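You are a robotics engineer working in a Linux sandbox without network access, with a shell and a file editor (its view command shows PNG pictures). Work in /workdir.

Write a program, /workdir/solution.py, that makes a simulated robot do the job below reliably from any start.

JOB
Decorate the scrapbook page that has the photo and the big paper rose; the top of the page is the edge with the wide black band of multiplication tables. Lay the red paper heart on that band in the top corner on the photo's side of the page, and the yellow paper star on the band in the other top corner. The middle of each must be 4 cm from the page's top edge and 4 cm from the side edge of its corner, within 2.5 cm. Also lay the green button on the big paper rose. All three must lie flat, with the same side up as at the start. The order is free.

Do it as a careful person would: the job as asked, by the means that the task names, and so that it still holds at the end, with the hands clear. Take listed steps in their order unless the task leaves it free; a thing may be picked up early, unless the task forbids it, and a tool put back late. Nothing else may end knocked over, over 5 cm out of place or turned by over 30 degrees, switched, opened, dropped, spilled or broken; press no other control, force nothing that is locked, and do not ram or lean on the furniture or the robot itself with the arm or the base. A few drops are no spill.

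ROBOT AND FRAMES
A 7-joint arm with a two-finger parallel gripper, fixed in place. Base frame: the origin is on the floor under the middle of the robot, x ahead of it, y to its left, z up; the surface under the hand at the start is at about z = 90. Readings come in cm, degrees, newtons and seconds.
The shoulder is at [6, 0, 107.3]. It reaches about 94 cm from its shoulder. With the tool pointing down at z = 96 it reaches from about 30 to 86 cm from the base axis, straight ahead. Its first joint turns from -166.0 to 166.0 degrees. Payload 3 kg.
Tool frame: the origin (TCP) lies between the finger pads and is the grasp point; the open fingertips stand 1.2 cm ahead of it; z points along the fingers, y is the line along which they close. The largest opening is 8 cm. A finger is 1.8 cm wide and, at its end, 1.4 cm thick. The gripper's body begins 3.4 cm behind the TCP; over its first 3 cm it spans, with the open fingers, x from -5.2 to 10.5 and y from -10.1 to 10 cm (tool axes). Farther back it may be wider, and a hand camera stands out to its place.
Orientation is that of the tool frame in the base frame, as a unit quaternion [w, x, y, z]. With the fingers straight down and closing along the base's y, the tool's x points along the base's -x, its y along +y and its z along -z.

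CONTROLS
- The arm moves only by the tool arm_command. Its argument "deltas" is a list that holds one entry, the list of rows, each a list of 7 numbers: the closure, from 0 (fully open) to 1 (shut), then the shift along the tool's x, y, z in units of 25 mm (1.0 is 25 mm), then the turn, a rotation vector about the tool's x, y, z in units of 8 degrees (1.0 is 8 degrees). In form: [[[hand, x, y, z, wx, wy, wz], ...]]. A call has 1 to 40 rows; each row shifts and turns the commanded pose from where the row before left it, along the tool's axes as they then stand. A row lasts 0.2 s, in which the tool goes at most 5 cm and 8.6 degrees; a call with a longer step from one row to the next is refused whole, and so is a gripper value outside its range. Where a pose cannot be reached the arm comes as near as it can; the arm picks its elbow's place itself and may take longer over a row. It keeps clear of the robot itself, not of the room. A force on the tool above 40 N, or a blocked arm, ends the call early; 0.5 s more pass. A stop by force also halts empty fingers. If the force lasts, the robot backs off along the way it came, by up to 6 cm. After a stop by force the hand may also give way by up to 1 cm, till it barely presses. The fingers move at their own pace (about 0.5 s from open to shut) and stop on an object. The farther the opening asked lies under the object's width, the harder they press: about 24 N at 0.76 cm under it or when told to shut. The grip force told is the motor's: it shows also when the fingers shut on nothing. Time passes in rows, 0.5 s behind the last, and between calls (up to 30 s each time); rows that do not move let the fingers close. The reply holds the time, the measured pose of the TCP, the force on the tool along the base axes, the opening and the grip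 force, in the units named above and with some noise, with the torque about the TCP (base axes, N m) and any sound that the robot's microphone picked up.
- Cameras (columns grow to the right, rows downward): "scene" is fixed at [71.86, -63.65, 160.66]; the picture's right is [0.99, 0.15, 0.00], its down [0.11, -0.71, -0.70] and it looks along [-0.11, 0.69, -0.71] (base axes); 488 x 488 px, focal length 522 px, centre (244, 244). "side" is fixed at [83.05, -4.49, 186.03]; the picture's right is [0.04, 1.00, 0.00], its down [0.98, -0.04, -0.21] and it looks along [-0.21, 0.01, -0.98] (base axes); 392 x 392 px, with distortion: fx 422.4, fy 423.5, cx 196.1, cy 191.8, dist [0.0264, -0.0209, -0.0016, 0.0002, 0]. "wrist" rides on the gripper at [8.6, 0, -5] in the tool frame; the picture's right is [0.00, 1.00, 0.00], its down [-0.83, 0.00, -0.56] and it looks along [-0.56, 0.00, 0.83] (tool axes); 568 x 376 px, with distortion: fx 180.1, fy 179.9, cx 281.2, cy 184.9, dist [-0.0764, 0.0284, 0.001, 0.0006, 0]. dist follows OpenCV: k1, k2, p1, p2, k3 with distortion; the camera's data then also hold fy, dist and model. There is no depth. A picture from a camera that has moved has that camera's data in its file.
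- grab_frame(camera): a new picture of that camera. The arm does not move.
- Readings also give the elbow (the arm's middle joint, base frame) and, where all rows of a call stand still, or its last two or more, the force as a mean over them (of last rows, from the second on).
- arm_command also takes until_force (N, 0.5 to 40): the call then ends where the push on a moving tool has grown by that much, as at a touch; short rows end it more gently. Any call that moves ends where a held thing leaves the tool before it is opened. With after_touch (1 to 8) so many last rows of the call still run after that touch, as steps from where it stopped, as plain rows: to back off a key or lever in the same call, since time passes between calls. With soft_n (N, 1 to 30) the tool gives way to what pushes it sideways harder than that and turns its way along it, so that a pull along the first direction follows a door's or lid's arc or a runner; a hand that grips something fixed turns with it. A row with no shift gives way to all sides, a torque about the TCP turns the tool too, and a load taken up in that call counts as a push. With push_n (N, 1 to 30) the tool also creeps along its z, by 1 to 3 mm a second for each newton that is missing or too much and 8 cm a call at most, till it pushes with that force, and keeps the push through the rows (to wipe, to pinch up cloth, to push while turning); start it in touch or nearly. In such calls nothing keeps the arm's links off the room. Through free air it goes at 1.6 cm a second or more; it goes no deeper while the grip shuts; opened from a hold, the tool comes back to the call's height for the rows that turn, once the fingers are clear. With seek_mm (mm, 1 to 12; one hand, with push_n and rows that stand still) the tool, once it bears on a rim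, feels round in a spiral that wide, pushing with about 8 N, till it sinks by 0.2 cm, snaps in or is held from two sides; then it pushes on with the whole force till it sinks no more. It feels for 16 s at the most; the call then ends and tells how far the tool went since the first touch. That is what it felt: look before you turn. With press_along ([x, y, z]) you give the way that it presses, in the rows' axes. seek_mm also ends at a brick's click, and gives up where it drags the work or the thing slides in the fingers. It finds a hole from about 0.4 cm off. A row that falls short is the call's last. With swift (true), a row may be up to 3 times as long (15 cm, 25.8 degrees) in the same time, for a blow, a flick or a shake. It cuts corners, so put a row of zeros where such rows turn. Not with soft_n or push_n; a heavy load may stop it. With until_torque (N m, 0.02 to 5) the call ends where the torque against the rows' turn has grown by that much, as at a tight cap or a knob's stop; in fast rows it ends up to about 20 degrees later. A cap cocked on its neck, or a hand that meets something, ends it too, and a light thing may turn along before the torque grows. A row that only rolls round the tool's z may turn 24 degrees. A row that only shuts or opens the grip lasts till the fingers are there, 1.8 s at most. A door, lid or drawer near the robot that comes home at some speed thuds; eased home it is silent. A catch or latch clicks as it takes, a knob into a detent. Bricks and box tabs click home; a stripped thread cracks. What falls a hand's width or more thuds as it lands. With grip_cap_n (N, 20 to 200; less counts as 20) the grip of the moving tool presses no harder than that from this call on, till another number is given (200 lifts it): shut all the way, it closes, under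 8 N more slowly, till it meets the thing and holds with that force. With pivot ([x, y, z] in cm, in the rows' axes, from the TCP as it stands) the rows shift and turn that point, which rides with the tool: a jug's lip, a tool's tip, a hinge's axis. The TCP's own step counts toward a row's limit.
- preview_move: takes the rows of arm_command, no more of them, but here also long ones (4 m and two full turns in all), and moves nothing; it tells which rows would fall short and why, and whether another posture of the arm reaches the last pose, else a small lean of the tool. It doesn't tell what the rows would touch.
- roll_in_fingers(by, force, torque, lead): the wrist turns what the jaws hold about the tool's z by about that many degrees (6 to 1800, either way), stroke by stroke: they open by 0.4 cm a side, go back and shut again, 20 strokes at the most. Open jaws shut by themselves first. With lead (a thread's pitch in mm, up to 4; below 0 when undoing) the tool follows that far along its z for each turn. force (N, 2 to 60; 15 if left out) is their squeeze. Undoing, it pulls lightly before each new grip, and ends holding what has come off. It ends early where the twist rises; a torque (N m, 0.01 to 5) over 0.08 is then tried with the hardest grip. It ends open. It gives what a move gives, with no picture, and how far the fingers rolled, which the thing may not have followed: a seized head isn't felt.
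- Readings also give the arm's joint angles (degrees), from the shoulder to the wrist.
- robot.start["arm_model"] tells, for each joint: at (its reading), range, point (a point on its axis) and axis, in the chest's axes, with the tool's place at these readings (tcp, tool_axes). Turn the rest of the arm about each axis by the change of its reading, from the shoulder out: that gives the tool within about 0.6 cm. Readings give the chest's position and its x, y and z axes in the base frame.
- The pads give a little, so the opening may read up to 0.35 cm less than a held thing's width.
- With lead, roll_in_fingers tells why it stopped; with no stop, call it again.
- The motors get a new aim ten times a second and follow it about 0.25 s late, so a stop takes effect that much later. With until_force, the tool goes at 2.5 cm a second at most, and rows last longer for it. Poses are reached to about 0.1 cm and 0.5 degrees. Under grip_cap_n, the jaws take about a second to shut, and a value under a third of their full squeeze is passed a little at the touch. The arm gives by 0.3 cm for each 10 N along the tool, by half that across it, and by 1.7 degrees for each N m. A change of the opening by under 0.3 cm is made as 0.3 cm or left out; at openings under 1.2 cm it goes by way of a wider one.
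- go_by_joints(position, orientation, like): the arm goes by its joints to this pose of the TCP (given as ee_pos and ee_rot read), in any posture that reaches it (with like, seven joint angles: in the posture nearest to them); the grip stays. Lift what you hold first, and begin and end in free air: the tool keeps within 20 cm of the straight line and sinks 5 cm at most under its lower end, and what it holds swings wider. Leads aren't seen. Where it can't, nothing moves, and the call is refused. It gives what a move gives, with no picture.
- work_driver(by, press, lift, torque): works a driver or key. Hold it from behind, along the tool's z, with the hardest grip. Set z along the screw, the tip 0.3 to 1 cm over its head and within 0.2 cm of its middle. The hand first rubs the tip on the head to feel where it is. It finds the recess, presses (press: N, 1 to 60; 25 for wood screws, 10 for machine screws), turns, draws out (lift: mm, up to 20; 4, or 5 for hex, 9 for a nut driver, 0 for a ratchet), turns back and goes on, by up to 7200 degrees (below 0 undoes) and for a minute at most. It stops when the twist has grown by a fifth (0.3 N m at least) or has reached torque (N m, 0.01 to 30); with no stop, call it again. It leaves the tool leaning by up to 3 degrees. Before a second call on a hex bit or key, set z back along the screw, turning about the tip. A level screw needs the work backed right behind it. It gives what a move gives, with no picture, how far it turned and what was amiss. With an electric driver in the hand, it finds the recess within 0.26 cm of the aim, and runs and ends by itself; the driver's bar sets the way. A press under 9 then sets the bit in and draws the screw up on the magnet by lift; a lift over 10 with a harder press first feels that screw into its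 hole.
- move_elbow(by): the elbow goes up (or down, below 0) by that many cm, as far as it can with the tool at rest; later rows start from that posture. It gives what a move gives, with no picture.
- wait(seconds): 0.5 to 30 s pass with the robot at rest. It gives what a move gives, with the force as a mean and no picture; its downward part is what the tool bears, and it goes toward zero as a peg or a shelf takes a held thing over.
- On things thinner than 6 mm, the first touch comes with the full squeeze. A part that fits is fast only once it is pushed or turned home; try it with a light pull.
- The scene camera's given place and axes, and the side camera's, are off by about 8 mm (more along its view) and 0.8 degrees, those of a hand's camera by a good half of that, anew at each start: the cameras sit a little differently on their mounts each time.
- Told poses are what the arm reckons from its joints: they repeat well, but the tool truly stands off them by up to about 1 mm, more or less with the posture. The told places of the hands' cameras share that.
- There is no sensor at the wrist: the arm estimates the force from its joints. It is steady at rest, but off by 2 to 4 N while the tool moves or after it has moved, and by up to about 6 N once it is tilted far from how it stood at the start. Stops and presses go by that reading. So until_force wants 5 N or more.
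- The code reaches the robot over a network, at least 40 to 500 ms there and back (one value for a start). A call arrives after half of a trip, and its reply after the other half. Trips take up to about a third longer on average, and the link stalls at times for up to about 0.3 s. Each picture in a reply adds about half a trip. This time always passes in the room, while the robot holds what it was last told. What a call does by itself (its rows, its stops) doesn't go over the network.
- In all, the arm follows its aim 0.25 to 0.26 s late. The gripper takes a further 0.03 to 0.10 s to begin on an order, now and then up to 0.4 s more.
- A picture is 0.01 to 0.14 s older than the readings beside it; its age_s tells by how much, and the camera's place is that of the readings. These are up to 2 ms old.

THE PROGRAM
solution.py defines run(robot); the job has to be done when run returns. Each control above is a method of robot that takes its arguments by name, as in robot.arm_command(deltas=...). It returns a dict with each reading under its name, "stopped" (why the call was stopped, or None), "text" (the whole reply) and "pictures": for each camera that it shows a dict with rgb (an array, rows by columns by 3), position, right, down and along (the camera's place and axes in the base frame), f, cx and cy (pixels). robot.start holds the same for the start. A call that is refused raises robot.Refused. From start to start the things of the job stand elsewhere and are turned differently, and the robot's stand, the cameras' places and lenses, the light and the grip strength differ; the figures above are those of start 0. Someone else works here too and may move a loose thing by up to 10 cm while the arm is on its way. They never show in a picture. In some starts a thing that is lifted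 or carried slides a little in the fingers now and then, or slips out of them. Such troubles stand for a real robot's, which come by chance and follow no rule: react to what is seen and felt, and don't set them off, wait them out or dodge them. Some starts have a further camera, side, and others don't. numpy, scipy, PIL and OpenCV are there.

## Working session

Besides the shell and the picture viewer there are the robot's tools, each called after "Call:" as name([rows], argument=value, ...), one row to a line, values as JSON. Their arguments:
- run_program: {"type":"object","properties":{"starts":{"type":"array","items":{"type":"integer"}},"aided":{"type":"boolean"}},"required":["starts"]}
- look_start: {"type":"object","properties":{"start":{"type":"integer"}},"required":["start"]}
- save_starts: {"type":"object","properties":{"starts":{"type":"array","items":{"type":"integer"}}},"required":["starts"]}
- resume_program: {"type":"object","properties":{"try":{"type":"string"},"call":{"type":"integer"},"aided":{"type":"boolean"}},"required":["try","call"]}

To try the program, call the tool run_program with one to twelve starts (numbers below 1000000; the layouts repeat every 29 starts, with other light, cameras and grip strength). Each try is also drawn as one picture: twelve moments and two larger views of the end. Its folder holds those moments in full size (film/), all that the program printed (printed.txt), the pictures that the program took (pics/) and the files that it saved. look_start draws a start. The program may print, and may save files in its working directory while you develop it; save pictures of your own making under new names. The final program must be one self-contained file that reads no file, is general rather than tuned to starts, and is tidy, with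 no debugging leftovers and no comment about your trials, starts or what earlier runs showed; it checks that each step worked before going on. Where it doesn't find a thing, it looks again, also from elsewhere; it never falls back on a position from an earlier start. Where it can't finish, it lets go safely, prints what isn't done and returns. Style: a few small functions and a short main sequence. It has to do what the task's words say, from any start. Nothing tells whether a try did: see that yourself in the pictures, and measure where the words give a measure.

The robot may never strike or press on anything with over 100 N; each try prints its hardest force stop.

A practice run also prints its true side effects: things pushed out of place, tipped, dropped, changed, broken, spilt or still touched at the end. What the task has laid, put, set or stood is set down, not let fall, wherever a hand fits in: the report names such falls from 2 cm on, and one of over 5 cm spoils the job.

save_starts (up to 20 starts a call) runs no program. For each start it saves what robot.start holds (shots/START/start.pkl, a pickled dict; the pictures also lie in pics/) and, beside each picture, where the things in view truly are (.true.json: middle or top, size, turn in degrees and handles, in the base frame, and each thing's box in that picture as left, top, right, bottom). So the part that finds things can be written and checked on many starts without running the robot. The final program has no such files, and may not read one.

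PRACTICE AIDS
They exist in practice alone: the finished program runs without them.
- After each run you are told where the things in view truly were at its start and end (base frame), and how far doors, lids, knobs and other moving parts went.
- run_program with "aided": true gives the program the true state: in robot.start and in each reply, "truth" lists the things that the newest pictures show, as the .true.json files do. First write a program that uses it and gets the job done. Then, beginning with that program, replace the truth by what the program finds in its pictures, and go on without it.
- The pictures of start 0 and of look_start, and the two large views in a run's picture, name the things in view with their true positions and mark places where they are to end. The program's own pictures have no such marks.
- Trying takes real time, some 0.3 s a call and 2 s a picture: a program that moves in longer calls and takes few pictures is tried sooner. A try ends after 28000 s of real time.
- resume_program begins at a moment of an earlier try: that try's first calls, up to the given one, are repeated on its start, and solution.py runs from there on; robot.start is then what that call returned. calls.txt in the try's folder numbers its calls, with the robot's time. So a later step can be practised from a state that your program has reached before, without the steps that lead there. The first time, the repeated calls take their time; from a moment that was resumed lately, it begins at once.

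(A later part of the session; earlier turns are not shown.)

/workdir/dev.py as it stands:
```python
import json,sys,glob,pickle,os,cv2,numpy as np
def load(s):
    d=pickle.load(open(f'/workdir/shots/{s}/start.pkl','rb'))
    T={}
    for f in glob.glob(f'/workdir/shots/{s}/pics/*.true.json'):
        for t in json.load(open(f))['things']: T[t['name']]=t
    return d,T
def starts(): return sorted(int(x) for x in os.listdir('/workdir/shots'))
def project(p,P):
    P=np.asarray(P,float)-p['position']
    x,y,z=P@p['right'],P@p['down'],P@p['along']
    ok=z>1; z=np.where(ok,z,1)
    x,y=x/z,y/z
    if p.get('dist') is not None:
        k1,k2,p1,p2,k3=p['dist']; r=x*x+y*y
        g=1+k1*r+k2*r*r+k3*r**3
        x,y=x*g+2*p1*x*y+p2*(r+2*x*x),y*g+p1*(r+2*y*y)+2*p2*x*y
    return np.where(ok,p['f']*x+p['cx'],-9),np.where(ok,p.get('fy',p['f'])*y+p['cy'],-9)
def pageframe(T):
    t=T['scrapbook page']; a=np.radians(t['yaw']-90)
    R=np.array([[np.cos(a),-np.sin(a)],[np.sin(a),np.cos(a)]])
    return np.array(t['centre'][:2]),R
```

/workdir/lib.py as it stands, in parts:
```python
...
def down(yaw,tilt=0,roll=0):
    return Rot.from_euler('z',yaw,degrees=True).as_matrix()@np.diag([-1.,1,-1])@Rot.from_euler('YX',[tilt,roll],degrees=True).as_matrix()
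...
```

Call:
run_program(starts=[19,6], aided=true)

```text
start 19: the program ran to its end; ended at 44 s after 65 calls; force stops 0; side effects: none; picture: runs/005_start19/film.png
truly, at the start (base frame, cm): paper heart middle [52.9, -12.0, 90.1], turned -153.0 degrees; scrapbook page middle [75.0, -5.0, 90.0], turned 90.0 degrees; paper star middle [56.8, 7.7, 90.1], turned 89.0 degrees; button middle [33.8, 10.5, 90.1], turned 132.0 degrees; paper rose middle [73.9, -7.1, 90.3], turned 90.0 degrees; gems drawer middle [36.0, -5.0, 97.0], slid to 0.0 (shut 0.0, open 7.5); tags drawer middle [36.0, 2.9, 97.0], slid to 0.0 (shut 0.0, open 7.5); trim chest middle [35.4, -5.0, 95.2], turned 90.0 degrees; buttons drawer middle [36.0, -12.8, 97.0], slid to 0.0 (shut 0.0, open 7.5); spares drawer middle [36.0, -5.0, 92.0], slid to 0.0 (shut 0.0, open 7.5); scraps drawer middle [36.0, 2.9, 92.0], slid to 0.0 (shut 0.0, open 7.5); studs drawer middle [36.0, -12.8, 92.0], slid to 0.0 (shut 0.0, open 7.5); hole punch lever middle [37.5, 20.1, 95.8], turned to -0.0 degrees (shut 0.0, open 16.0); hole punch middle [36.5, 20.0, 91.9], turned 95.0 degrees; tiny paper scrap middle [51.7, 15.6, 90.0], turned 90.0 degrees; tape runner middle [50.9, -23.2, 90.8], turned 12.0 degrees
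truly, at the end (base frame, cm): paper heart middle [52.9, -12.0, 90.1], turned -153.0 degrees; scrapbook page middle [75.0, -5.0, 90.0], turned 90.0 degrees; paper star middle [56.8, 7.7, 90.1], turned 89.0 degrees; button middle [33.8, 10.5, 90.1], turned 132.0 degrees; paper rose middle [73.9, -7.1, 90.3], turned 90.0 degrees; hole punch lever middle [37.5, 20.1, 95.8], turned to -0.0 degrees (shut 0.0, open 16.0); hole punch middle [36.5, 20.0, 91.9], turned 95.0 degrees; tags drawer middle [36.0, 2.9, 97.0], slid to 0.0 (shut 0.0, open 7.5); water glass middle [35.0, 35.0, 94.6], turned 90.0 degrees; scraps drawer middle [36.0, 2.9, 92.0], slid to 0.0 (shut 0.0, open 7.5); tiny paper scrap middle [51.7, 15.6, 90.0], turned 90.0 degrees; gems drawer middle [36.0, -5.0, 97.0], slid to 0.0 (shut 0.0, open 7.5); large paper scrap middle [56.2, 22.8, 90.2], turned 90.0 degrees; trim chest middle [35.4, -5.0, 95.2], turned 90.0 degrees; checked paper scrap middle [57.0, 18.0, 90.2], turned 90.0 degrees; spares drawer middle [36.0, -5.0, 92.0], slid to 0.0 (shut 0.0, open 7.5)
truly, parts that move: gems drawer slides from 0 (shut) to 75 (open) mm: 0 at the start, 0 to 0 on the way, 0 at the end; tags drawer slides from 0 (shut) to 75 (open) mm: 0 at the start, 0 to 0 on the way, 0 at the end; buttons drawer slides from 0 (shut) to 75 (open) mm: 0 at the start, 0 to 0 on the way, 0 at the end; spares drawer slides from 0 (shut) to 75 (open) mm: 0 at the start, 0 to 0 on the way, 0 at the end; scraps drawer slides from 0 (shut) to 75 (open) mm: 0 at the start, 0 to 0 on the way, 0 at the end; studs drawer slides from 0 (shut) to 75 (open) mm: 0 at the start, 0 to 0 on the way, 0 at the end; hole punch lever turns from 0 (shut) to 16 (open) degrees: -0 at the start, -0 to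 -0 on the way, -0 at the end; pearl mist pump slides from 0 (shut) to 5 (open) mm: -0 at the start, -0 to -0 on the way, -0 at the end
 15 None [-0.01 -0.    0.05] [-4.8, 12.0, -2.8, 96.2, -11.9, 80.2, -54.9]
-15 12 28 -50 15 None [ 0.02 -0.07 -0.02] [3.3, 11.4, -5.9, 96.7, 12.0, 82.3, 44.8]
-22 24 25 0 20 None [-0.03  0.07  0.01] [12.7, 15.2, 5.4, 95.7, 4.8, 88.2, 16.8]
-22 16 25 0 20 None [-0.04 -0.07  0.03] [8.2, 11.5, 2.3, 100.6, 3.1, 87.4, 10.2]
-22 8 25 0 20 None [0.03 0.03 0.01] [3.7, 10.1, -1.0, 102.6, 1.4, 87.3, 2.1]
-22 0 25 0 20 None [-0.07 -0.03  0.02] [-0.6, 10.1, -4.5, 102.6, -1.1, 87.1, -4.5]
-22 -8 25 0 20 None [ 0.14  0.04 -0.05] [-5.1, 12.7, -7.8, 99.3, -2.6, 87.6, -12.4]
-22 -16 25 0 20 None [-0.06 -0.06  0.08] [-9.8, 16.4, -10.8, 94.2, -3.8, 88.4, -19.9]
-22 -24 25 0 20 None [0.08 0.05 0.05] [-14.8, 23.0, -13.2, 85.1, -4.3, 90.5, -27.6]
-30 -24 25 0 20 None [-0.04  0.07 -0.12] [-15.2, 9.0, -14.8, 105.1, -7.6, 83.6, -28.1]
-30 -16 25 0 20 None [-0.02 -0.04  0.02] [-10.8, 3.0, -11.4, 112.1, -6.9, 83.5, -20.3]
-30 -8 25 0 20 None [0.01 0.03 0.03] [-6.6, -1.3, -7.3, 117.1, -5.0, 83.6, -12.3]
-30 0 25 0 20 None [ 0.01 -0.02 -0.  ] [-2.5, -3.5, -2.9, 119.7, -2.1, 83.7, -4.6]
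-30 8 25 0 20 None [-0.03  0.03  0.08] [1.7, -3.9, 1.5, 119.9, 1.4, 83.9, 2.6]
-30 16 25 0 20 None [-0.   -0.03 -0.  ] [5.9, -1.9, 6.0, 117.9, 4.1, 83.7, 10.7]
-30 24 25 0 20 None [-0.02  0.05  0.07] [9.9, 1.4, 10.2, 113.9, 6.7, 83.1, 18.1]
-38 24 25 0 20 None [ 0.04 -0.07 -0.06] [11.3, -11.0, 11.3, 128.1, 9.6, 81.8, 19.1]
-38 16 25 0 20 None [-0.02 -0.03  0.05] [7.3, -15.7, 6.1, 132.7, 6.3, 82.3, 11.0]
-38 8 25 0 20 None [-0.03  0.01  0.04] [3.1, -17.5, 0.9, 134.4, 1.3, 83.3, 3.5]
-38 0 25 0 20 None [ 0.04 -0.06 -0.04] [-1.3, -17.4, -5.0, 134.4, -3.2, 82.6, -5.1]
-38 -8 25 0 20 None [-0.08  0.    0.11] [-5.6, -14.8, -10.1, 131.5, -7.8, 82.7, -12.2]
-38 -16 25 0 20 None [0.01 0.07 0.01] [-9.4, -9.8, -15.2, 126.6, -10.9, 81.6, -20.8]
-38 -24 25 0 20 None [ 0.02  0.01 -0.  ] [-13.2, -3.2, -19.9, 119.6, -11.7, 80.4, -29.1]
-46 -24 25 0 20 None [ 0.03 -0.02  0.03] [-15.9, -14.9, -21.6, 131.4, -17.2, 79.8, -30.3]
-46 -16 25 0 20 None [-0.1   0.06 -0.05] [-13.1, -23.0, -15.6, 139.1, -15.1, 81.8, -21.8]
-46 -8 25 0 20 None [ 0.04 -0.07 -0.04] [-9.3, -28.6, -9.4, 144.1, -10.6, 83.7, -14.2]
-46 0 25 0 20 None [-0.03  0.03  0.01] [-4.7, -32.2, -2.7, 147.0, -3.9, 85.1, -5.6]
-46 8 25 0 20 None [0.07 0.03 0.11] [0.4, -32.7, 3.8, 147.1, 3.4, 85.2, 2.4]
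-46 16 25 0 20 None [-0.03 -0.02  0.08] [5.2, -30.1, 10.4, 144.9, 9.9, 84.7, 10.8]
-46 24 25 0 20 None [ 0.04 -0.03 -0.03] [9.3, -25.0, 16.9, 140.5, 14.8, 82.4, 18.8]

start 6: the program ran to its end; ended at 70 s after 65 calls; force stops 0; side effects: none; picture: runs/005_start6/film.png
truly, at the start (base frame, cm): paper heart middle [37.6, 15.6, 90.1], turned 130.0 degrees; scrapbook page middle [56.6, 56.6, 90.0], turned 135.0 degrees; paper star middle [37.2, 49.3, 90.1], turned 85.0 degrees; button middle [45.9, 36.4, 90.1], turned 102.0 degrees; paper rose middle [57.3, 54.3, 90.3], turned 135.0 degrees; tags drawer middle [23.4, 34.5, 97.0], slid to 0.0 (shut 0.0, open 7.5); gems drawer middle [29.0, 29.0, 97.0], slid to 0.0 (shut 0.0, open 7.5); trim chest middle [28.5, 28.5, 95.2], turned 135.0 degrees; buttons drawer middle [34.5, 23.4, 97.0], slid to 0.0 (shut 0.0, open 7.5); scraps drawer middle [23.4, 34.5, 92.0], slid to 0.0 (shut 0.0, open 7.5); spares drawer middle [29.0, 29.0, 92.0], slid to 0.0 (shut 0.0, open 7.5); studs drawer middle [34.5, 23.4, 92.0], slid to 0.0 (shut 0.0, open 7.5); hole punch lever middle [12.3, 47.8, 95.8], turned to -0.0 degrees (shut 0.0, open 16.0); tiny paper scrap middle [25.6, 54.7, 90.0], turned 135.0 degrees; hole punch middle [11.7, 47.0, 91.9], turned 140.0 degrees; checked paper scrap middle [27.6, 60.1, 90.2], turned 135.0 degrees
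truly, at the end (base frame, cm): paper heart middle [37.6, 15.6, 90.1], turned 130.0 degrees; scrapbook page middle [56.6, 56.6, 90.0], turned 135.0 degrees; paper star middle [37.2, 49.3, 90.1], turned 85.0 degrees; button middle [45.9, 36.4, 90.1], turned 102.0 degrees; paper rose middle [57.3, 54.3, 90.3], turned 135.0 degrees; hole punch lever middle [12.3, 47.8, 95.8], turned to -0.0 degrees (shut 0.0, open 16.0); hole punch middle [11.7, 47.0, 91.9], turned 140.0 degrees; tags drawer middle [23.4, 34.5, 97.0], slid to 0.0 (shut 0.0, open 7.5); water glass middle [0.0, 56.6, 94.6], turned 135.0 degrees; scraps drawer middle [23.4, 34.5, 92.0], slid to 0.0 (shut 0.0, open 7.5); tiny paper scrap middle [25.6, 54.7, 90.0], turned 135.0 degrees; gems drawer middle [29.0, 29.0, 97.0], slid to 0.0 (shut 0.0, open 7.5); large paper scrap middle [23.6, 62.9, 90.2], turned 135.0 degrees; trim chest middle [28.5, 28.5, 95.2], turned 135.0 degrees; checked paper scrap middle [27.6, 60.1, 90.2], turned 135.0 degrees; spares drawer middle [29.0, 29.0, 92.0], slid to 0.0 (shut 0.0, open 7.5)
truly, parts that move: tags drawer slides from 0 (shut) to 75 (open) mm: 0 at the start, 0 to 0 on the way, 0 at the end; gems drawer slides from 0 (shut) to 75 (open) mm: 0 at the start, 0 to 0 on the way, 0 at the end; buttons drawer slides from 0 (shut) to 75 (open) mm: 0 at the start, 0 to 0 on the way, 0 at the end; scraps drawer slides from 0 (shut) to 75 (open) mm: 0 at the start, 0 to 0 on the way, 0 at the end; spares drawer slides from 0 (shut) to 75 (open) mm: 0 at the start, 0 to 0 on the way, 0 at the end; studs drawer slides from 0 (shut) to 75 (open) mm: 0 at the start, 0 to 0 on the way, 0 at the end; hole punch lever turns from 0 (shut) to 16 (open) degrees: -0 at the start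, -0 to -0 on the way, -0 at the end; pearl mist pump slides from 0 (shut) to 5 (open) mm: -0 at the start, -0 to -0 on the way, -0 at the end
, 1.9, 101.8, 2.9]
-15 -12 28 50 15 None [-0.02 -0.02  0.07] [44.6, 24.7, 2.4, 77.4, -12.3, 87.8, -46.5]
-15 12 28 -50 15 None [0.03 0.11 0.02] [55.2, 26.1, -5.9, 75.7, 14.7, 87.4, 53.1]
-22 24 25 0 20 None [ 0.11 -0.09 -0.  ] [63.9, 36.2, 5.6, 63.7, 4.9, 98.5, 23.9]
-22 16 25 0 20 None [-0.08  0.06  0.06] [61.0, 29.0, 0.9, 74.9, 5.5, 94.9, 16.4]
-22 8 25 0 20 None [-0.08  0.04  0.01] [56.2, 25.3, -1.0, 80.5, 3.8, 94.2, 9.7]
-22 0 25 0 20 None [ 0.   -0.09  0.09] [51.1, 22.8, -3.2, 84.3, 2.3, 92.7, 2.9]
-22 -8 25 0 20 None [0.12 0.02 0.01] [46.1, 23.5, -5.4, 83.3, 0.7, 93.4, -4.2]
-22 -16 25 0 20 None [-0.05  0.05  0.01] [41.0, 25.3, -7.4, 80.9, -0.8, 93.9, -11.5]
-22 -24 25 0 20 None [-0.04 -0.01  0.05] [35.6, 28.9, -9.4, 75.5, -1.7, 94.7, -18.1]
-30 -24 25 0 20 None [ 0.01  0.04 -0.1 ] [35.6, 13.8, -10.1, 98.1, -4.3, 87.3, -18.5]
-30 -16 25 0 20 None [-0.05  0.01  0.12] [39.7, 9.8, -6.4, 102.8, -2.8, 87.1, -11.1]
-30 -8 25 0 20 None [ 0.04 -0.03 -0.  ] [43.7, 8.1, -2.5, 105.2, -0.9, 86.7, -3.6]
-30 0 25 0 20 None [ 0.05 -0.02 -0.02] [47.7, 8.1, 1.5, 105.2, 1.2, 86.7, 4.1]
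-30 8 25 0 20 None [-0.05  0.04  0.03] [51.7, 10.1, 5.5, 102.6, 3.1, 87.0, 11.6]
-30 16 25 0 20 None [-0.09 -0.06 -0.06] [59.5, 13.8, 5.0, 97.8, 5.2, 87.5, 18.1]
-30 24 25 0 20 None [0.05 0.04 0.08] [63.5, 19.7, 8.2, 89.4, 6.0, 89.0, 25.5]
-38 24 25 0 20 None [ 0.03 -0.04 -0.01] [64.2, 6.3, 10.2, 108.2, 8.9, 83.0, 27.3]
-38 16 25 0 20 None [-0.05 -0.02  0.02] [59.7, 0.5, 7.0, 115.2, 7.4, 83.0, 19.4]
-38 8 25 0 20 None [ 0.    0.06 -0.01] [55.1, -3.4, 3.3, 119.7, 4.8, 83.3, 11.8]
-38 0 25 0 20 None [ 0.02 -0.08  0.06] [50.5, -5.7, -0.8, 122.2, 1.7, 83.5, 4.4]
-38 -8 25 0 20 None [ 0.01 -0.03 -0.  ] [45.8, -5.7, -5.0, 122.2, -1.7, 83.5, -3.3]
-38 -16 25 0 20 None [0.01 0.06 0.01] [41.3, -3.6, -9.0, 119.8, -5.0, 83.4, -11.3]
-38 -24 25 0 20 None [-0.01  0.04  0.01] [36.7, 0.1, -12.9, 115.6, -7.1, 82.7, -19.3]
-46 -24 25 0 20 None [-0.04  0.04  0.04] [39.0, -13.0, -17.5, 129.6, -11.7, 81.7, -19.0]
-46 -16 25 0 20 None [0.06 0.05 0.01] [42.2, -17.3, -11.5, 134.0, -8.1, 82.6, -10.4]
-46 -8 25 0 20 None [ 0.   -0.05  0.02] [45.9, -19.7, -5.6, 136.4, -3.1, 83.3, -3.0]
-46 0 25 0 20 None [-0.03  0.    0.04] [50.0, -19.4, 0.6, 136.3, 2.2, 83.2, 4.9]
-46 8 25 0 20 None [-0.02 -0.01 -0.05] [53.8, -17.1, 6.7, 134.1, 6.9, 82.2, 12.8]
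-46 16 25 0 20 None [ 0.14 -0.02  0.07] [57.2, -12.2, 12.1, 129.1, 10.9, 81.5, 20.2]
-46 24 25 0 20 None [-0.03 -0.05 -0.06] [60.5, -5.7, 17.7, 122.5, 12.1, 80.1, 29.0]
```

```bash
cd /workdir; python3 - <<'E'
import pickle,cv2,numpy as np
L,T,_=pickle.load(open('runs/005_start19/views.pkl','rb'))
D={v['tag'][:2]+(v['tag'][3],):v['pic']['rgb'][...,::-1] for v in L}
ims=[D[k] for k in [(-25,0,0),(-15,-12,50),(-38,16,0),(-46,16,0),(-30,24,0),(-38,8,0)]]
cv2.imwrite('m.png',np.vstack([np.hstack(ims[:3]),np.hstack(ims[3:])]))
E
```

```text
(no output)
```

View /workdir/m.png

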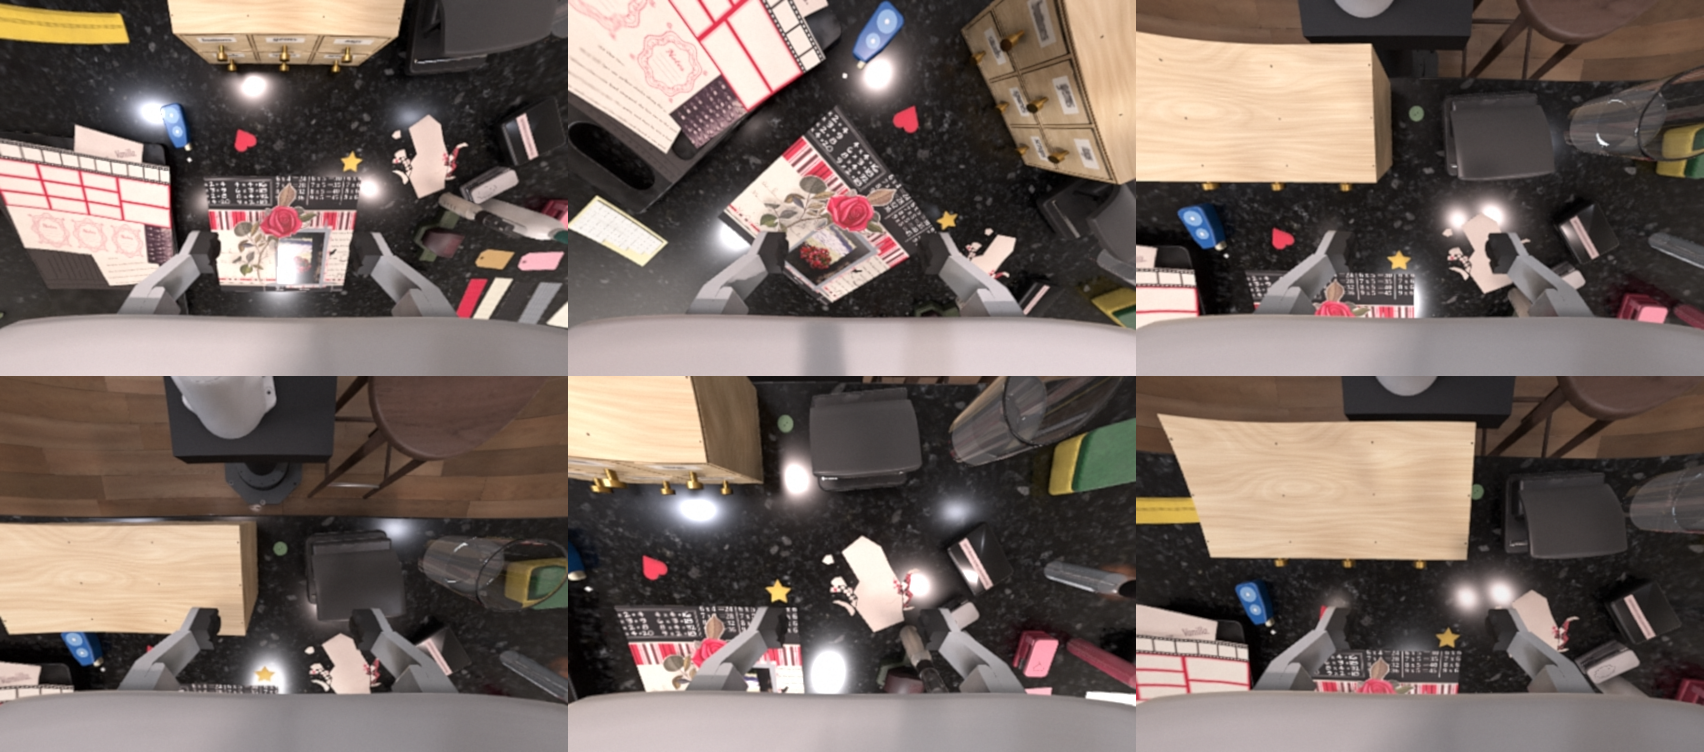

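```bash
cd /workdir; cat > vis.py <<'E'
import numpy as np, cv2
from scipy.spatial.transform import Rotation as Rot
from scipy.optimize import least_squares
from scipy import ndimage as ndi

class View:
    def __init__(s,pic,tool=None,opening=8.):
        s.rgb=np.ascontiguousarray(pic['rgb']); s.told=np.array(pic['position'],float),np.array([pic['right'],pic['down'],pic['along']],float).T
        s.K=np.array([[pic['f'],0,pic['cx']-.5],[0,pic.get('fy',pic['f']),pic['cy']-.5],[0,0,1]]); s.dist=np.array(pic.get('dist',np.zeros(5)),float)
        s.mount(np.zeros(6))
        s.clear=np.ones(s.rgb.shape[:2],np.uint8)
        if tool is not None:
            p,R=tool
            w=opening/2
            parts=[[(x,y,z) for x in (-2,2.6) for y in (y0,y0+2) for z in (-2.6,-5)] for y0 in range(-10,10,2)]
            for sg in (-1,1):
                parts.append([(x,sg*y,z) for x in (-1.6,1.6) for y,z in ((w-.6,1.8),(w+2,1.8),(w-.6,-1),(w+3.3,-2),(w+3.3,-3.4),(w,-3.4))])
            for q in parts:
                uv=np.stack(s.project(p+np.array(q,float)@R.T),-1)
                cv2.fillConvexPoly(s.clear,cv2.convexHull(uv.astype(np.int32)),0)
    def mount(s,d):
        p,R=s.told; s.p=p+R@d[:3]; s.R=R@Rot.from_rotvec(d[3:]).as_matrix()
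    def project(s,P):
        q=((P-s.p)@s.R).astype(np.float32); z=np.maximum(q[...,2],1e-2)
        x,y=np.clip(q[...,0]/z,-3,3),np.clip(q[...,1]/z,-3,3); r=x*x+y*y
        k1,k2,p1,p2,k3=s.dist.tolist(); g=1+r*(k1+r*(k2+r*k3))
        (fx,_,cx),(_,fy,cy),_=s.K.tolist()
        return fx*(x*g+2*p1*x*y+p2*(r+2*x*x))+cx, fy*(y*g+p1*(r+2*y*y)+2*p2*x*y)+cy
    def sample(s,P,img=None):
        u,v=s.project(P)
        return cv2.remap(s.rgb if img is None else img,u,v,cv2.INTER_LINEAR),cv2.remap(s.clear,u,v,cv2.INTER_NEAREST)>0
    def on_plane(s,local,z):
        d=local@s.R.T
        return s.p+d*((z-s.p[2])/d[:,2])[:,None]
def grid(c,half,res,z):
    a=np.arange(-half,half+res/2,res); X,Y=np.meshgrid(c[0]+a,c[1]+a,indexing='ij')
    return np.dstack([X,Y,np.full(X.shape,z)])
def calibrate(views,centre,z0=90.):
    G=grid(centre,35,0.15,z0); sift=cv2.SIFT_create(2500,contrastThreshold=0.02); F=[]
    for v in views:
        v.mount(np.zeros(6))
        im,ok=v.sample(G); g=cv2.cvtColor(im,cv2.COLOR_RGB2GRAY); g=(255*np.sqrt(g/255.)).astype(np.uint8)
        k,d=sift.detectAndCompute(g,ndi.binary_erosion(ok,iterations=6).astype(np.uint8))
        P=G[0,0]+np.array([[q.pt[1],q.pt[0],0] for q in k])*0.15
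        F.append((P,d))
    M=[]
    for i in range(len(views)):
        for j in range(i):
            m=cv2.BFMatcher().knnMatch(F[i][1],F[j][1],k=2)
            ab=np.array([(a.queryIdx,a.trainIdx) for a,b in m if a.distance<.75*b.distance]).reshape(-1,2)
            A,B=F[i][0][ab[:,0]],F[j][0][ab[:,1]]; near=np.linalg.norm(A-B,axis=1)<3
            M.append((views[i],(A[near]-views[i].p)@views[i].R,views[j],(B[near]-views[j].p)@views[j].R))
    def res(x):
        for v in views: v.mount(x[:6])
        return np.concatenate([(a.on_plane(A,x[6])-b.on_plane(B,x[6]))[:,:2].ravel() for a,A,b,B in M]+[x[:3]*.1,x[3:6]*5,[(x[6]-z0)*.03]])
    x=np.r_[np.zeros(6),z0]
    for sc in (.5,.08): x=least_squares(res,x,loss='cauchy',f_scale=sc,x_scale=[1,1,1,.02,.02,.02,1]).x
    r=res(x)
    return x,len(r)//2,np.median(abs(r))
E
python3 - <<'E'
import pickle,time
from vis import *
for s in (19,6):
    L,T,_=pickle.load(open(f'runs/005_start{s}/views.pkl','rb'))
    V=[View(v['pic'],v['pose'],v['w']) for v in L]
    c=np.array(T['scrapbook page']['centre'])*.8
    for idx in ([0,1,2,3],[0,2,3],[0,1,2,3,5,9,12,16]):
        t=time.time(); x,n,m=calibrate([V[i] for i in idx],c)
        print(s,idx,x[:3].round(2),np.degrees(x[3:6]).round(2),x[6].round(2),n,m.round(3),round(time.time()-t,1))
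    for v in V: v.mount(x[:6])
    np.save(f'runs/005_start{s}/cal.npy',x)
    rows=[]
    for n in ['paper heart','paper star','button']:
        G=grid(T[n]['centre'],3,0.04,90.3)
        ims=[]
        for v in V:
            im,ok=v.sample(G)
            if ok.all(): ims.append((np.linalg.norm(v.p-T[n]['centre']),im))
        ims=[i for _,i in sorted(ims,key=lambda a:a[0])][:4]
        for im in ims: cv2.drawMarker(im,(75,75),(0,0,255),cv2.MARKER_CROSS,30)
        rows+=ims
    cv2.imwrite(f'm{s}.png',np.hstack(rows)[...,::-1])
cv2.imwrite('m.png',np.vstack([cv2.imread('m19.png'),cv2.imread('m6.png')]))
E
```

```text
19 [0, 1, 2, 3] [ -0.73   5.59 -15.33] [-0.11  0.41 -1.52] 105.69 1729 0.039 0.7
19 [0, 2, 3] [-0.58  0.22 -1.29] [-0.25  0.18 -0.99] 90.18 741 0.04 0.4
19 [0, 1, 2, 3, 5, 9, 12, 16] [-0.45  0.32 -0.83] [-0.03  0.04 -0.63] 89.93 6002 0.057 1.3
6 [0, 1, 2, 3] [-0.22  0.16 -1.08] [0.27 0.05 0.34] 90.68 2059 0.041 0.5
6 [0, 2, 3] [-0.15 -0.63  0.81] [ 0.26 -0.03  0.44] 88.4 876 0.04 0.4
6 [0, 1, 2, 3, 5, 9, 12, 16] [-0.21 -0.05 -0.7 ] [0.22 0.03 0.22] 90.14 7162 0.032 1.8
```

View /workdir/m.png

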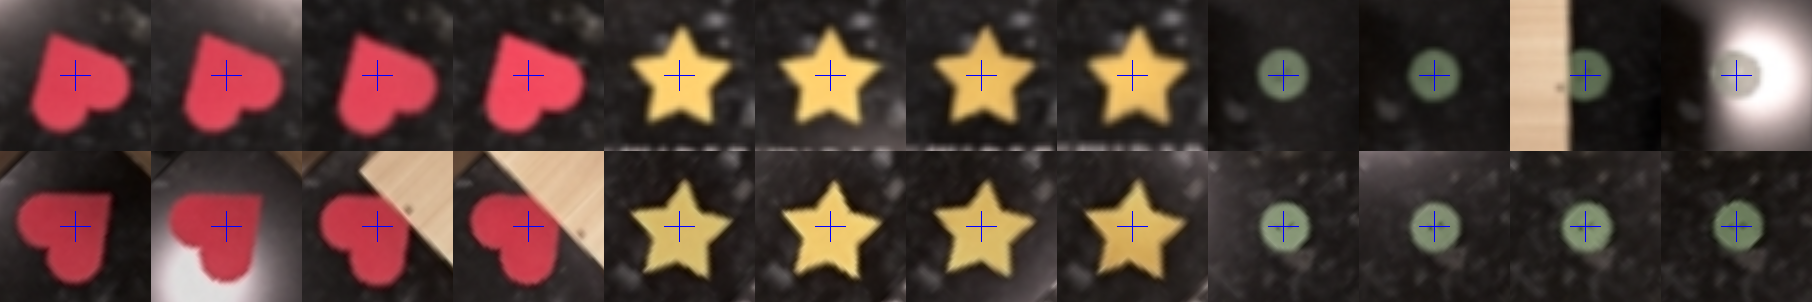

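```bash
cd /workdir; cat >> vis.py <<'E'

def stereo(a,b,z0=90.,res=0.16,half=38):
    """height seen by a along each of its rays, indexed by where the ray meets the counter"""
    base=(b.p-a.p)[:2]; L=np.linalg.norm(base); ex=base/L; ey=np.array([-ex[1],ex[0]]); H=(a.p[2]+b.p[2])/2-z0
    t=np.arange(-half,half,res); U,V=np.meshgrid(t,t)
    P=np.dstack([a.p[:2]+U[...,None]*ex+V[...,None]*ey,np.full(U.shape,z0)])
    ims=[];oks=[]
    for v in (a,b):
        im,ok=v.sample(P); im=(255*np.sqrt(im/255.)).astype(np.uint8); im[~ok]=0
        ims.append(im);oks.append(ok)
    lo=-int(L/res*0.85); n=16*int(np.ceil((L/res*1.8-lo)/16)); pad=n
    ims=[cv2.copyMakeBorder(i,0,0,pad,pad,cv2.BORDER_CONSTANT) for i in ims]
    m=cv2.StereoSGBM_create(lo,n,BS,P1=P1*3*BS*BS,P2=P2*3*BS*BS,disp12MaxDiff=1,preFilterCap=31,uniquenessRatio=UQ,speckleWindowSize=150,speckleRange=1,mode=cv2.STEREO_SGBM_MODE_HH4)
    d=m.compute(*ims)[:,pad:-pad]/16.
    cols=np.clip(np.arange(len(t))-d,0,len(t)-1).astype(int)
    ok=(d>=lo)&ndi.binary_erosion(oks[0],iterations=4)&np.take_along_axis(ndi.binary_erosion(oks[1],iterations=4),cols,1)
    h=np.where(ok,H*d*res/(L+np.maximum(d,lo)*res),np.nan).astype(np.float32)
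    def seen(Q):
        q=(Q[...,:2]-a.p[:2])*(H/np.maximum(H-(Q[...,2:]-z0),1e-2))
        return cv2.remap(h,((q@ex+half)/res).astype(np.float32),((q@ey+half)/res).astype(np.float32),cv2.INTER_NEAREST,borderValue=np.nan)
    return seen,h
BS,P1,P2,UQ=5,4,40,8
def fuse(maps,G,z0=90.):
    zs=np.arange(0.5,18,0.25); free=[];occ=[]
    for z in zs:
        Q=G.copy();Q[...,2]=z0+z
        d=np.array([m(Q) for m in maps])-z
        free.append((d<0).sum(0)); occ.append(((d>=0)&(d<1.5)).sum(0))
    return zs,np.array(free),np.array(occ)
E
cat > t1.py <<'E'
import pickle,time,vis
from vis import *
out=[]
for s in (19,6):
    L,T,_=pickle.load(open(f'runs/005_start{s}/views.pkl','rb'))
    V={v['tag'][:2]:View(v['pic'],v['pose'],v['w']) for v in L[4:]}
    x=np.load(f'runs/005_start{s}/cal.npy')
    for v in V.values(): v.mount(x[:6])
    t=T['scrapbook page']; Rp=Rot.from_euler('z',t['yaw']-90,degrees=True).as_matrix()
    G=grid([-33,16],18,0.25,0.)@Rp.T+t['centre']
    keys=[(X,Y) for X in (-30,-38,-46) for Y in (8,16,24)]
    t0=time.time()
    S=[stereo(V[a],V[b]) for a in keys for b in keys if a!=b and np.hypot(a[0]-b[0],a[1]-b[1])<9]
    print(len(S),time.time()-t0)
    zs,free,occ=fuse([m for m,_ in S],G); print(time.time()-t0)
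    col=lambda h:cv2.applyColorMap(np.clip(np.nan_to_num(h,nan=-2)*18+36,0,255).astype('u1'),cv2.COLORMAP_TURBO)
    solid=(occ>=2)&(occ>=free*0.7)
    H=(solid*zs[:,None,None]).max(0)
    H2=(((free<2)|solid)*(zs<13)[:,None,None]*zs[:,None,None]).max(0)
    out.append(np.hstack([cv2.resize(col(h),(435,435),interpolation=0) for h in (S[10][1],S[12][1],H,H2)]))
    np.set_printoptions(linewidth=200,precision=1,suppress=True)
    if s==19:
        print('Y',np.arange(10,33,1.));
        for X in np.arange(-46,-31,1.): print(X,H[int((X+51)/.25),48:140:4])
cv2.imwrite('m.png',np.vstack(out))
E
python3 t1.py
```

```text
24 3.8115885257720947
4.769737243652344
Y [10. 11. 12. 13. 14. 15. 16. 17. 18. 19. 20. 21. 22. 23. 24. 25. 26. 27. 28. 29. 30. 31. 32.]
-46.0 [0. 0. 0. 0. 0. 0. 0. 0. 0. 0. 0. 0. 0. 0. 0. 0. 0. 0. 0. 0. 0. 0. 0.]
-45.0 [10.5 10.5 10.2  0.   0.   0.   0.   0.   0.   0.   0.   0.   0.   0.   0.   0.   0.   0.   0.   0.   0.   0.   0. ]
-44.0 [10.5 10.5 10.5  0.   0.   0.   0.   0.   0.   0.   0.   0.8  0.5  0.   0.   1.   0.   1.8  1.   1.   0.8  0.   0. ]
-43.0 [10.5 10.5 10.2  0.   0.   0.   0.   0.   0.   0.8  2.8  2.5  1.8  3.   3.2  3.5  3.5  3.5  3.5  3.5  3.5  2.8  0. ]
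-42.0 [10.5 10.5 10.2  0.   0.5  0.5  0.   0.   0.   1.   3.5  4.   4.2  4.   4.   4.   4.5  4.2  4.2  4.2  4.   3.5  2.8]
-41.0 [10.2 10.5 10.2  0.   0.   0.5  0.   0.   0.   1.2  4.   4.5  4.5  4.5  4.5  4.2  4.5  4.2  4.5  4.5  4.8  4.5  0. ]
-40.0 [10.5 10.5 10.2  0.   0.   0.   0.   0.   0.   0.   4.8  4.5  4.5  4.2  4.5  4.5  4.5  4.5  4.5  4.8  5.2  5.   0. ]
-39.0 [10.2 10.2 10.2  0.   0.   0.   0.   0.   0.   0.   5.2  5.2  5.   4.8  5.   5.   5.2  5.5  5.2  5.5  6.   5.2  0. ]
-38.0 [10.2 10.2 10.2  0.   0.   0.   0.   0.   0.   0.   6.   5.5  5.5  5.5  5.2  5.   5.5  6.2  5.5  5.2  6.   5.8  4.5]
-37.0 [10.2 10.2 10.2  0.   0.   0.   0.   0.   0.   0.   6.2  5.5  6.5  6.8  5.5  6.   6.   6.2  5.2  5.8  6.5  6.2  0. ]
-36.0 [10.2 10.2 10.2  0.   0.   0.   0.   0.   0.   0.   5.5  6.   6.   7.   6.2  7.   6.5  6.8  6.8  6.8  7.   6.5  5.5]
-35.0 [10.2 10.2 10.2  0.   0.   0.   0.   0.   0.   0.   1.5  6.   5.8  6.8  6.2  6.8  6.8  6.8  6.8  6.8  7.   6.8  5.8]
-34.0 [10.2 10.2 10.2  0.   0.   0.   0.   0.   0.   0.   1.5  6.5  7.   7.   7.   7.   7.   6.8  6.8  7.   7.   6.5  0. ]
-33.0 [6.5 0.  0.  0.  0.  0.  0.  0.  0.  0.  1.  6.2 6.5 0.  0.  0.  0.  0.  0.  0.  0.  0.  0. ]
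-32.0 [0.  0.  0.  0.  0.  0.  0.  0.  0.  0.  0.  4.  0.  0.  0.5 0.5 0.  0.  0.  0.  0.  0.  0. ]
24 4.1310200691223145
5.135300874710083
```

View /workdir/m.png

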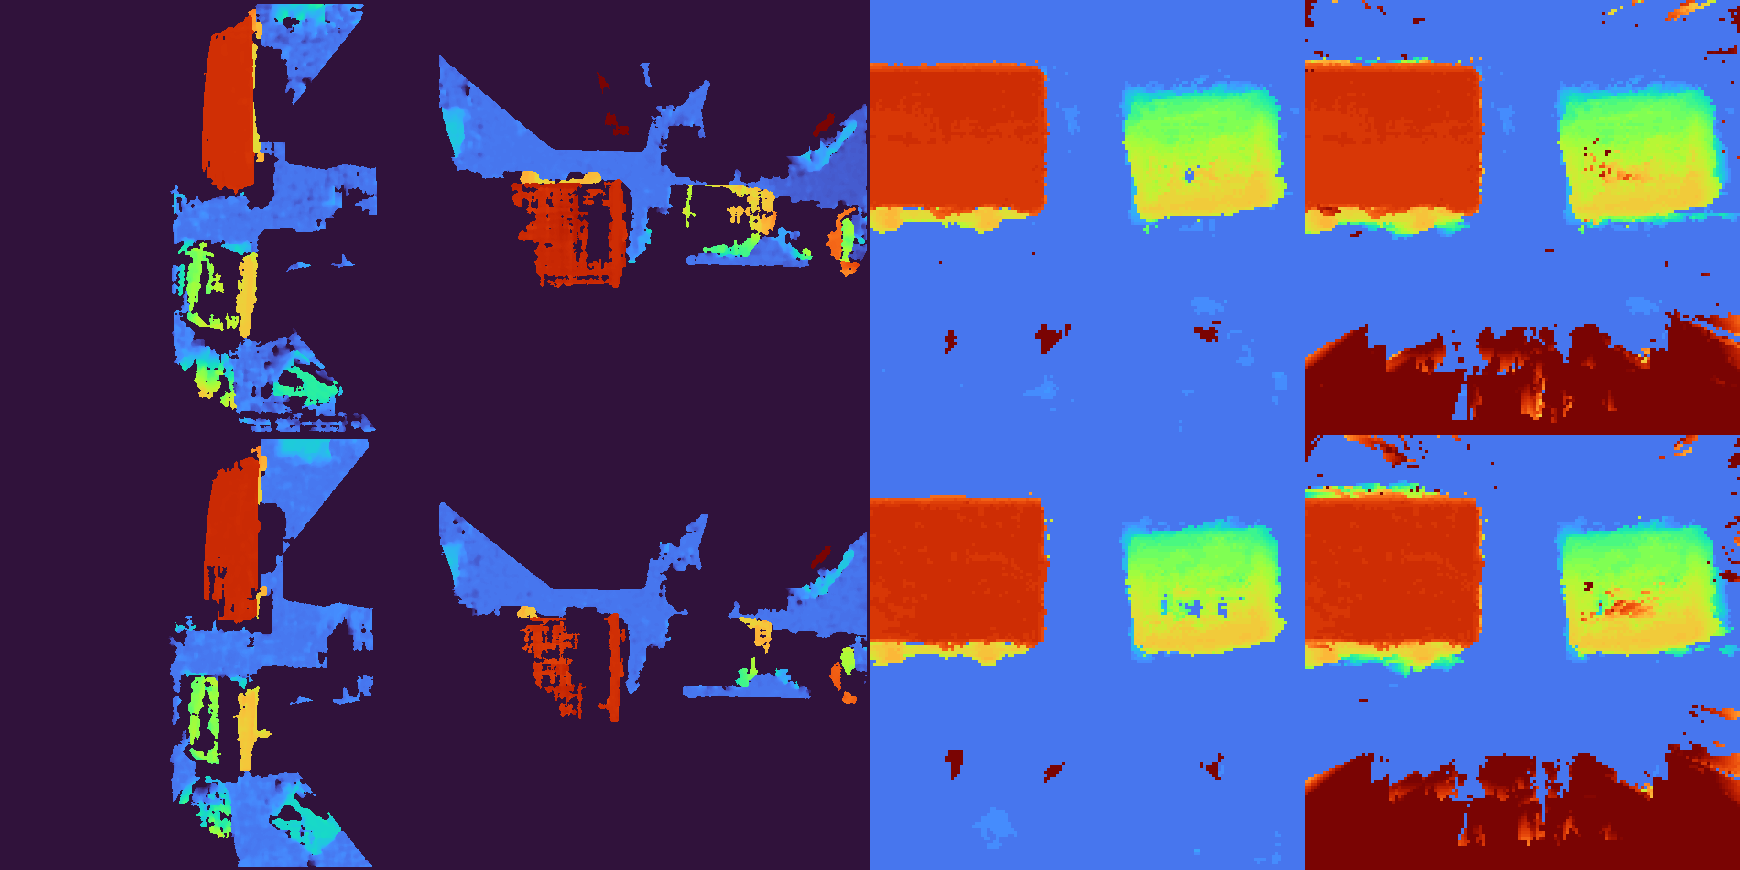

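```bash
cd /workdir
cat > t2.py <<'E'
import pickle,time,vis
from vis import *
s=6
L,T,_=pickle.load(open(f'runs/005_start{s}/views.pkl','rb'))
V={v['tag'][:2]:View(v['pic'],v['pose'],v['w']) for v in L[4:]}
x=np.load(f'runs/005_start{s}/cal.npy')
for v in V.values(): v.mount(x[:6]); v.clear[300:]=0
t=T['scrapbook page']; Rp=Rot.from_euler('z',t['yaw']-90,degrees=True).as_matrix()
G=grid([-20,0],42,0.25,0.)@Rp.T+t['centre']
keys=list(V)
S=[stereo(V[a],V[b]) for a in keys for b in keys if a!=b and np.hypot(a[0]-b[0],a[1]-b[1])<9]
zs,free,occ=fuse([m for m,_ in S],G)
col=lambda h:cv2.applyColorMap(np.clip(np.nan_to_num(h,nan=-2)*18+36,0,255).astype('u1'),cv2.COLORMAP_TURBO)
solid=(occ>=3)&(occ>=free*0.7)
H=(solid*zs[:,None,None]).max(0)
H=ndi.median_filter(H,3); H=ndi.grey_closing(H,5)
np.save('Hroom.npy',H)
cv2.imwrite('m.png',cv2.resize(col(H),None,fx=2,fy=2,interpolation=0))
E
python3 t2.py
cat > plan0.py <<'E'
from vis import *
from lib import down
from dev import load,starts,pageframe
H=np.load('Hroom.npy'); H[H<.9]=-9; H[160:]=np.minimum(H[160:],-9)
zs=np.arange(0,24,.25)
D=ndi.distance_transform_edt(H[...,None]<zs,sampling=.25).astype('f4')-.125
def slab(quad,y0,y1,st=.6):
    q=np.array(quad,float);pts=[]
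    for a,b in zip(q,np.roll(q,-1,0)):
        for t in np.linspace(0,1,int(np.linalg.norm(b-a)/st)+2)[:-1]:
            for y in np.linspace(y0,y1,int((y1-y0)/st)+2): pts.append([(a+(b-a)*t)[0],y,(a+(b-a)*t)[1]])
    return np.array(pts)
BODY=np.vstack([slab([(-1.9,-3.4),(1.9,-3.4),(2.7,-10.5),(-2.7,-10.5)],-10.1,10.1,1.),slab([(-5.2,-4.4),(-2,-4.4),(-2,-8.2),(-5.2,-8.2)],-1.6,1.6),slab([(9.6,-5),(11,-7),(9,-8.3),(7.6,-6.3)],-1.25,1.25),slab([(3,-8.5),(8,-6.8),(8,-7.8),(3,-9.5)],-.5,.5),slab([(-4.4,-10.5),(4.4,-10.5),(4.4,-18),(-4.4,-18)],-4.4,4.4,1.5)])
def fingers(w): return np.array([(x,s*(w/2+y),z) for s in (-1,1) for x in (-.9,.9) for y,z in ((0,1.2),(1.4,1.2),(1.4,-.5),(2.6,-2),(2.6,-3.4))])
def clear(P):
    i=np.round((P-[-62,-42,0])*4).astype(int); i=np.clip(i,0,np.array(D.shape)-1)
    return D[i[...,0],i[...,1],i[...,2]].min(-1)
def best(q,size,offs=(0,),tilts=range(-30,46,5)):
    out=[]
    for off in offs:
        w=min(8,size+1.2+2*abs(off)); M=np.vstack([BODY,fingers(w)])
        for tilt in tilts:
            for yaw in range(-180,180,5):
                R=down(yaw,tilt); tip=np.array([.9*np.sign(-tilt)*min(1,abs(tilt)/25),off,1.2])
                P=(M-tip)@R.T+[q[0],q[1],0.05]; P[:,2]-=P[-20:,2].min()-.05
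                out.append((round(float(clear(P)),2),yaw,tilt,off))
    return max(out,key=lambda a:(a[0],-abs(a[2])))
if __name__=='__main__':
  for s in starts():
    d,T=load(s);c,R=pageframe(T)
    for n,size in [('paper heart',4),('paper star',3.5),('button',1.9)]:
        q=(np.array(T[n]['centre'][:2])-c)@R
        b=best(q,size,tilts=[0])
        if b[0]<1.5: print(s,n,q.round(1),b,best(q,size),best(q,size,(-2.8,-1.5,1.5,2.8) if size<2 else (-1.5,1.5)))
E
python3 plan0.py
```

```text
0 button [-29.   19.6] (0.74, 10, 0, 0) (2.88, -10, 45, 0) (3.13, -5, 45, -2.8)
3 paper heart [-28.   -5.2] (0.38, 160, 0, 0) (2.35, 10, 45, 0) (2.9, 0, 45, -1.5)
4 paper star [-29.2  -8.6] (-0.12, -180, 0, 0) (1.38, -30, 40, 0) (1.48, -25, 40, -1.5)
5 button [-31.6  13.9] (-0.12, -180, 0, 0) (1.12, 10, 45, 0) (1.12, 15, 45, 2.8)
6 paper heart [-42.4 -15.6] (-0.12, -180, 0, 0) (1.12, -95, 45, 0) (1.15, -100, 45, 1.5)
7 paper heart [-43.8 -18.9] (0.62, 45, 0, 0) (3.46, -100, 45, 0) (3.7, -80, 45, 1.5)
7 button [-27.3   5.8] (0.78, -155, 0, 0) (3.88, 0, 45, 0) (4.24, -10, 45, -2.8)
8 paper heart [-27.   10.9] (1.02, 165, 0, 0) (4.12, 0, 45, 0) (4.62, 20, 45, 1.5)
8 paper star [-27.6  -4.1] (0.43, -180, 0, 0) (3.02, -180, -30, 0) (3.62, 0, 45, -1.5)
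9 paper heart [-43.8 -16.5] (-0.12, -180, 0, 0) (1.83, -90, 45, 0) (1.83, -100, 45, -1.5)
10 paper star [-27.4  13.9] (1.46, 170, 0, 0) (3.94, 15, 45, 0) (3.98, 20, 45, 1.5)
11 button [-38.3  15.8] (-0.12, -180, 0, 0) (-0.12, -180, 0, 0) (-0.12, -180, 0, -2.8)
13 paper heart [-27.3   2. ] (0.12, -170, 0, 0) (3.88, 0, 45, 0) (3.98, 0, 45, 1.5)
16 paper star [-29.9  -2.2] (-0.12, -180, 0, 0) (1.38, -5, 45, 0) (1.64, 0, 45, -1.5)
17 paper star [-27.8 -10.7] (0.38, -170, 0, 0) (2.03, 150, -25, 0) (2.18, 140, -25, 1.5)
18 paper star [-30.3  11. ] (-0.12, -180, 0, 0) (1.38, 10, 45, 0) (1.68, 20, 45, 1.5)
19 button [-41.2  15.5] (-0.12, -180, 0, 0) (-0.12, -180, 0, 0) (-0.12, -180, 0, -2.8)
```

View /workdir/m.png

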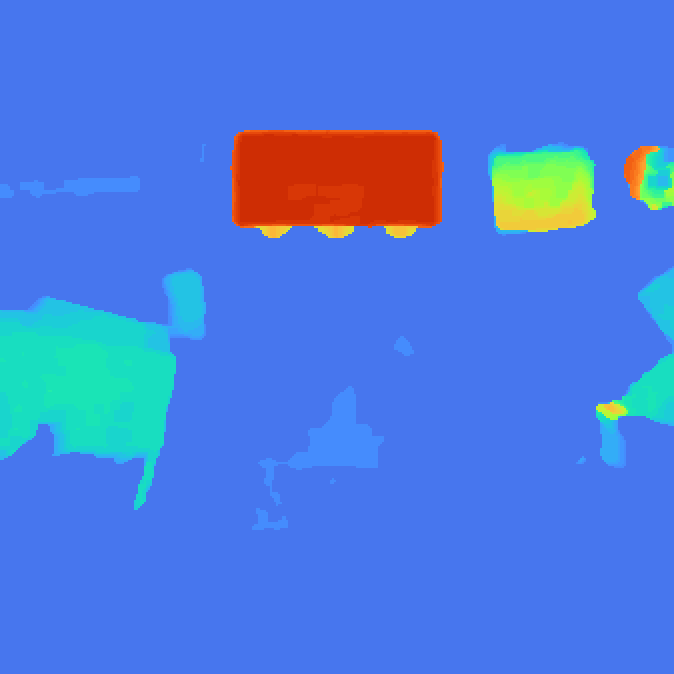

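```bash
cd /workdir
cat > plan1.py <<'E'
from plan0 import *
import plan0
inside=ndi.distance_transform_edt(H[...,None]>=zs,sampling=.25).astype('f4')
plan0.D=np.where(inside>0,.125-inside,D)
from plan0 import clear
Ps=[];tags=[]
for w in (0,4,8):
  M=np.vstack([BODY,fingers(w)]); 
  for tilt in range(-35,50,5):
    for roll in range(-45,46,5):
        R=down(0,tilt,roll); P=M@R.T
        F=P[-20:]; k=np.argsort(F[:,2])[0]; 
        P=P-F[k]+[0,0,.3]
        if P[:-20,2].min()<.7: continue
        Ps.append(P);tags.append((w,tilt,roll))
Ps=np.array(Ps,'f4');print(Ps.shape)
for X,Y in [(-42.5,15.9),(-41,15.9),(-39.5,15.9),(-38,15.9),(-36.5,15.9),(-35,15.9),(-33.5,15.9),(-32,15.9)]:
    out=[]
    for yaw in list(range(-130,-49,5))+list(range(50,131,5))+[0,-20,20,-40,40,180]:
        Rz=Rot.from_euler('z',yaw,degrees=True).as_matrix().astype('f4')
        c=clear(Ps@Rz.T+[X,Y,0])
        for k in np.argsort(-c)[:2]: out.append((round(float(c[k]),2),yaw,*tags[k]))
    print(X,Y,sorted(out)[::-1][:5])
E
python3 plan1.py
```

```text
(578, 1116, 3)
-42.5 15.9 [(0.67, 90, 8, 25, 35), (0.62, 85, 8, 20, -5), (0.62, 85, 8, 15, -5), (0.62, 80, 8, 20, 0), (0.62, 80, 8, 20, -5)]
-41 15.9 [(0.43, 95, 8, 25, 35), (0.38, 100, 8, 20, 35), (0.38, 100, 8, 20, 30), (0.38, 95, 8, 20, 30), (0.38, 90, 8, 20, 35)]
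-39.5 15.9 [(0.38, 95, 8, 20, 35), (0.23, 95, 8, 20, 30), (0.23, 90, 8, 20, 35), (0.23, 85, 8, 20, -30), (0.12, 90, 8, 20, -25)]
-38 15.9 [(0.12, 90, 8, 20, -20), (-0.12, 95, 8, 20, -20), (-0.12, 95, 8, 20, -25), (-0.12, 90, 8, 20, -15), (-0.12, 85, 8, 20, -15)]
-36.5 15.9 [(0.67, -90, 8, -15, 0), (0.62, -90, 8, -10, 0), (0.62, -95, 8, -15, 0), (0.38, -95, 8, -10, 0), (0.23, 85, 8, 20, 5)]
-35 15.9 [(0.88, 85, 8, 10, 10), (0.88, 85, 8, 10, 5), (0.88, -90, 8, -10, 0), (0.88, -95, 8, -10, -5), (0.78, -95, 8, -10, 0)]
-33.5 15.9 [(0.88, 85, 8, 10, 15), (0.88, 85, 4, 10, 5), (0.88, -85, 8, -15, 0), (0.88, -90, 8, -10, 0), (0.88, -95, 8, -10, -5)]
-32 15.9 [(1.62, 0, 0, 45, 0), (1.38, 0, 8, 45, 20), (1.02, 20, 0, 45, -15), (0.99, -95, 8, -10, 0), (0.91, 85, 8, 10, 5)]
```

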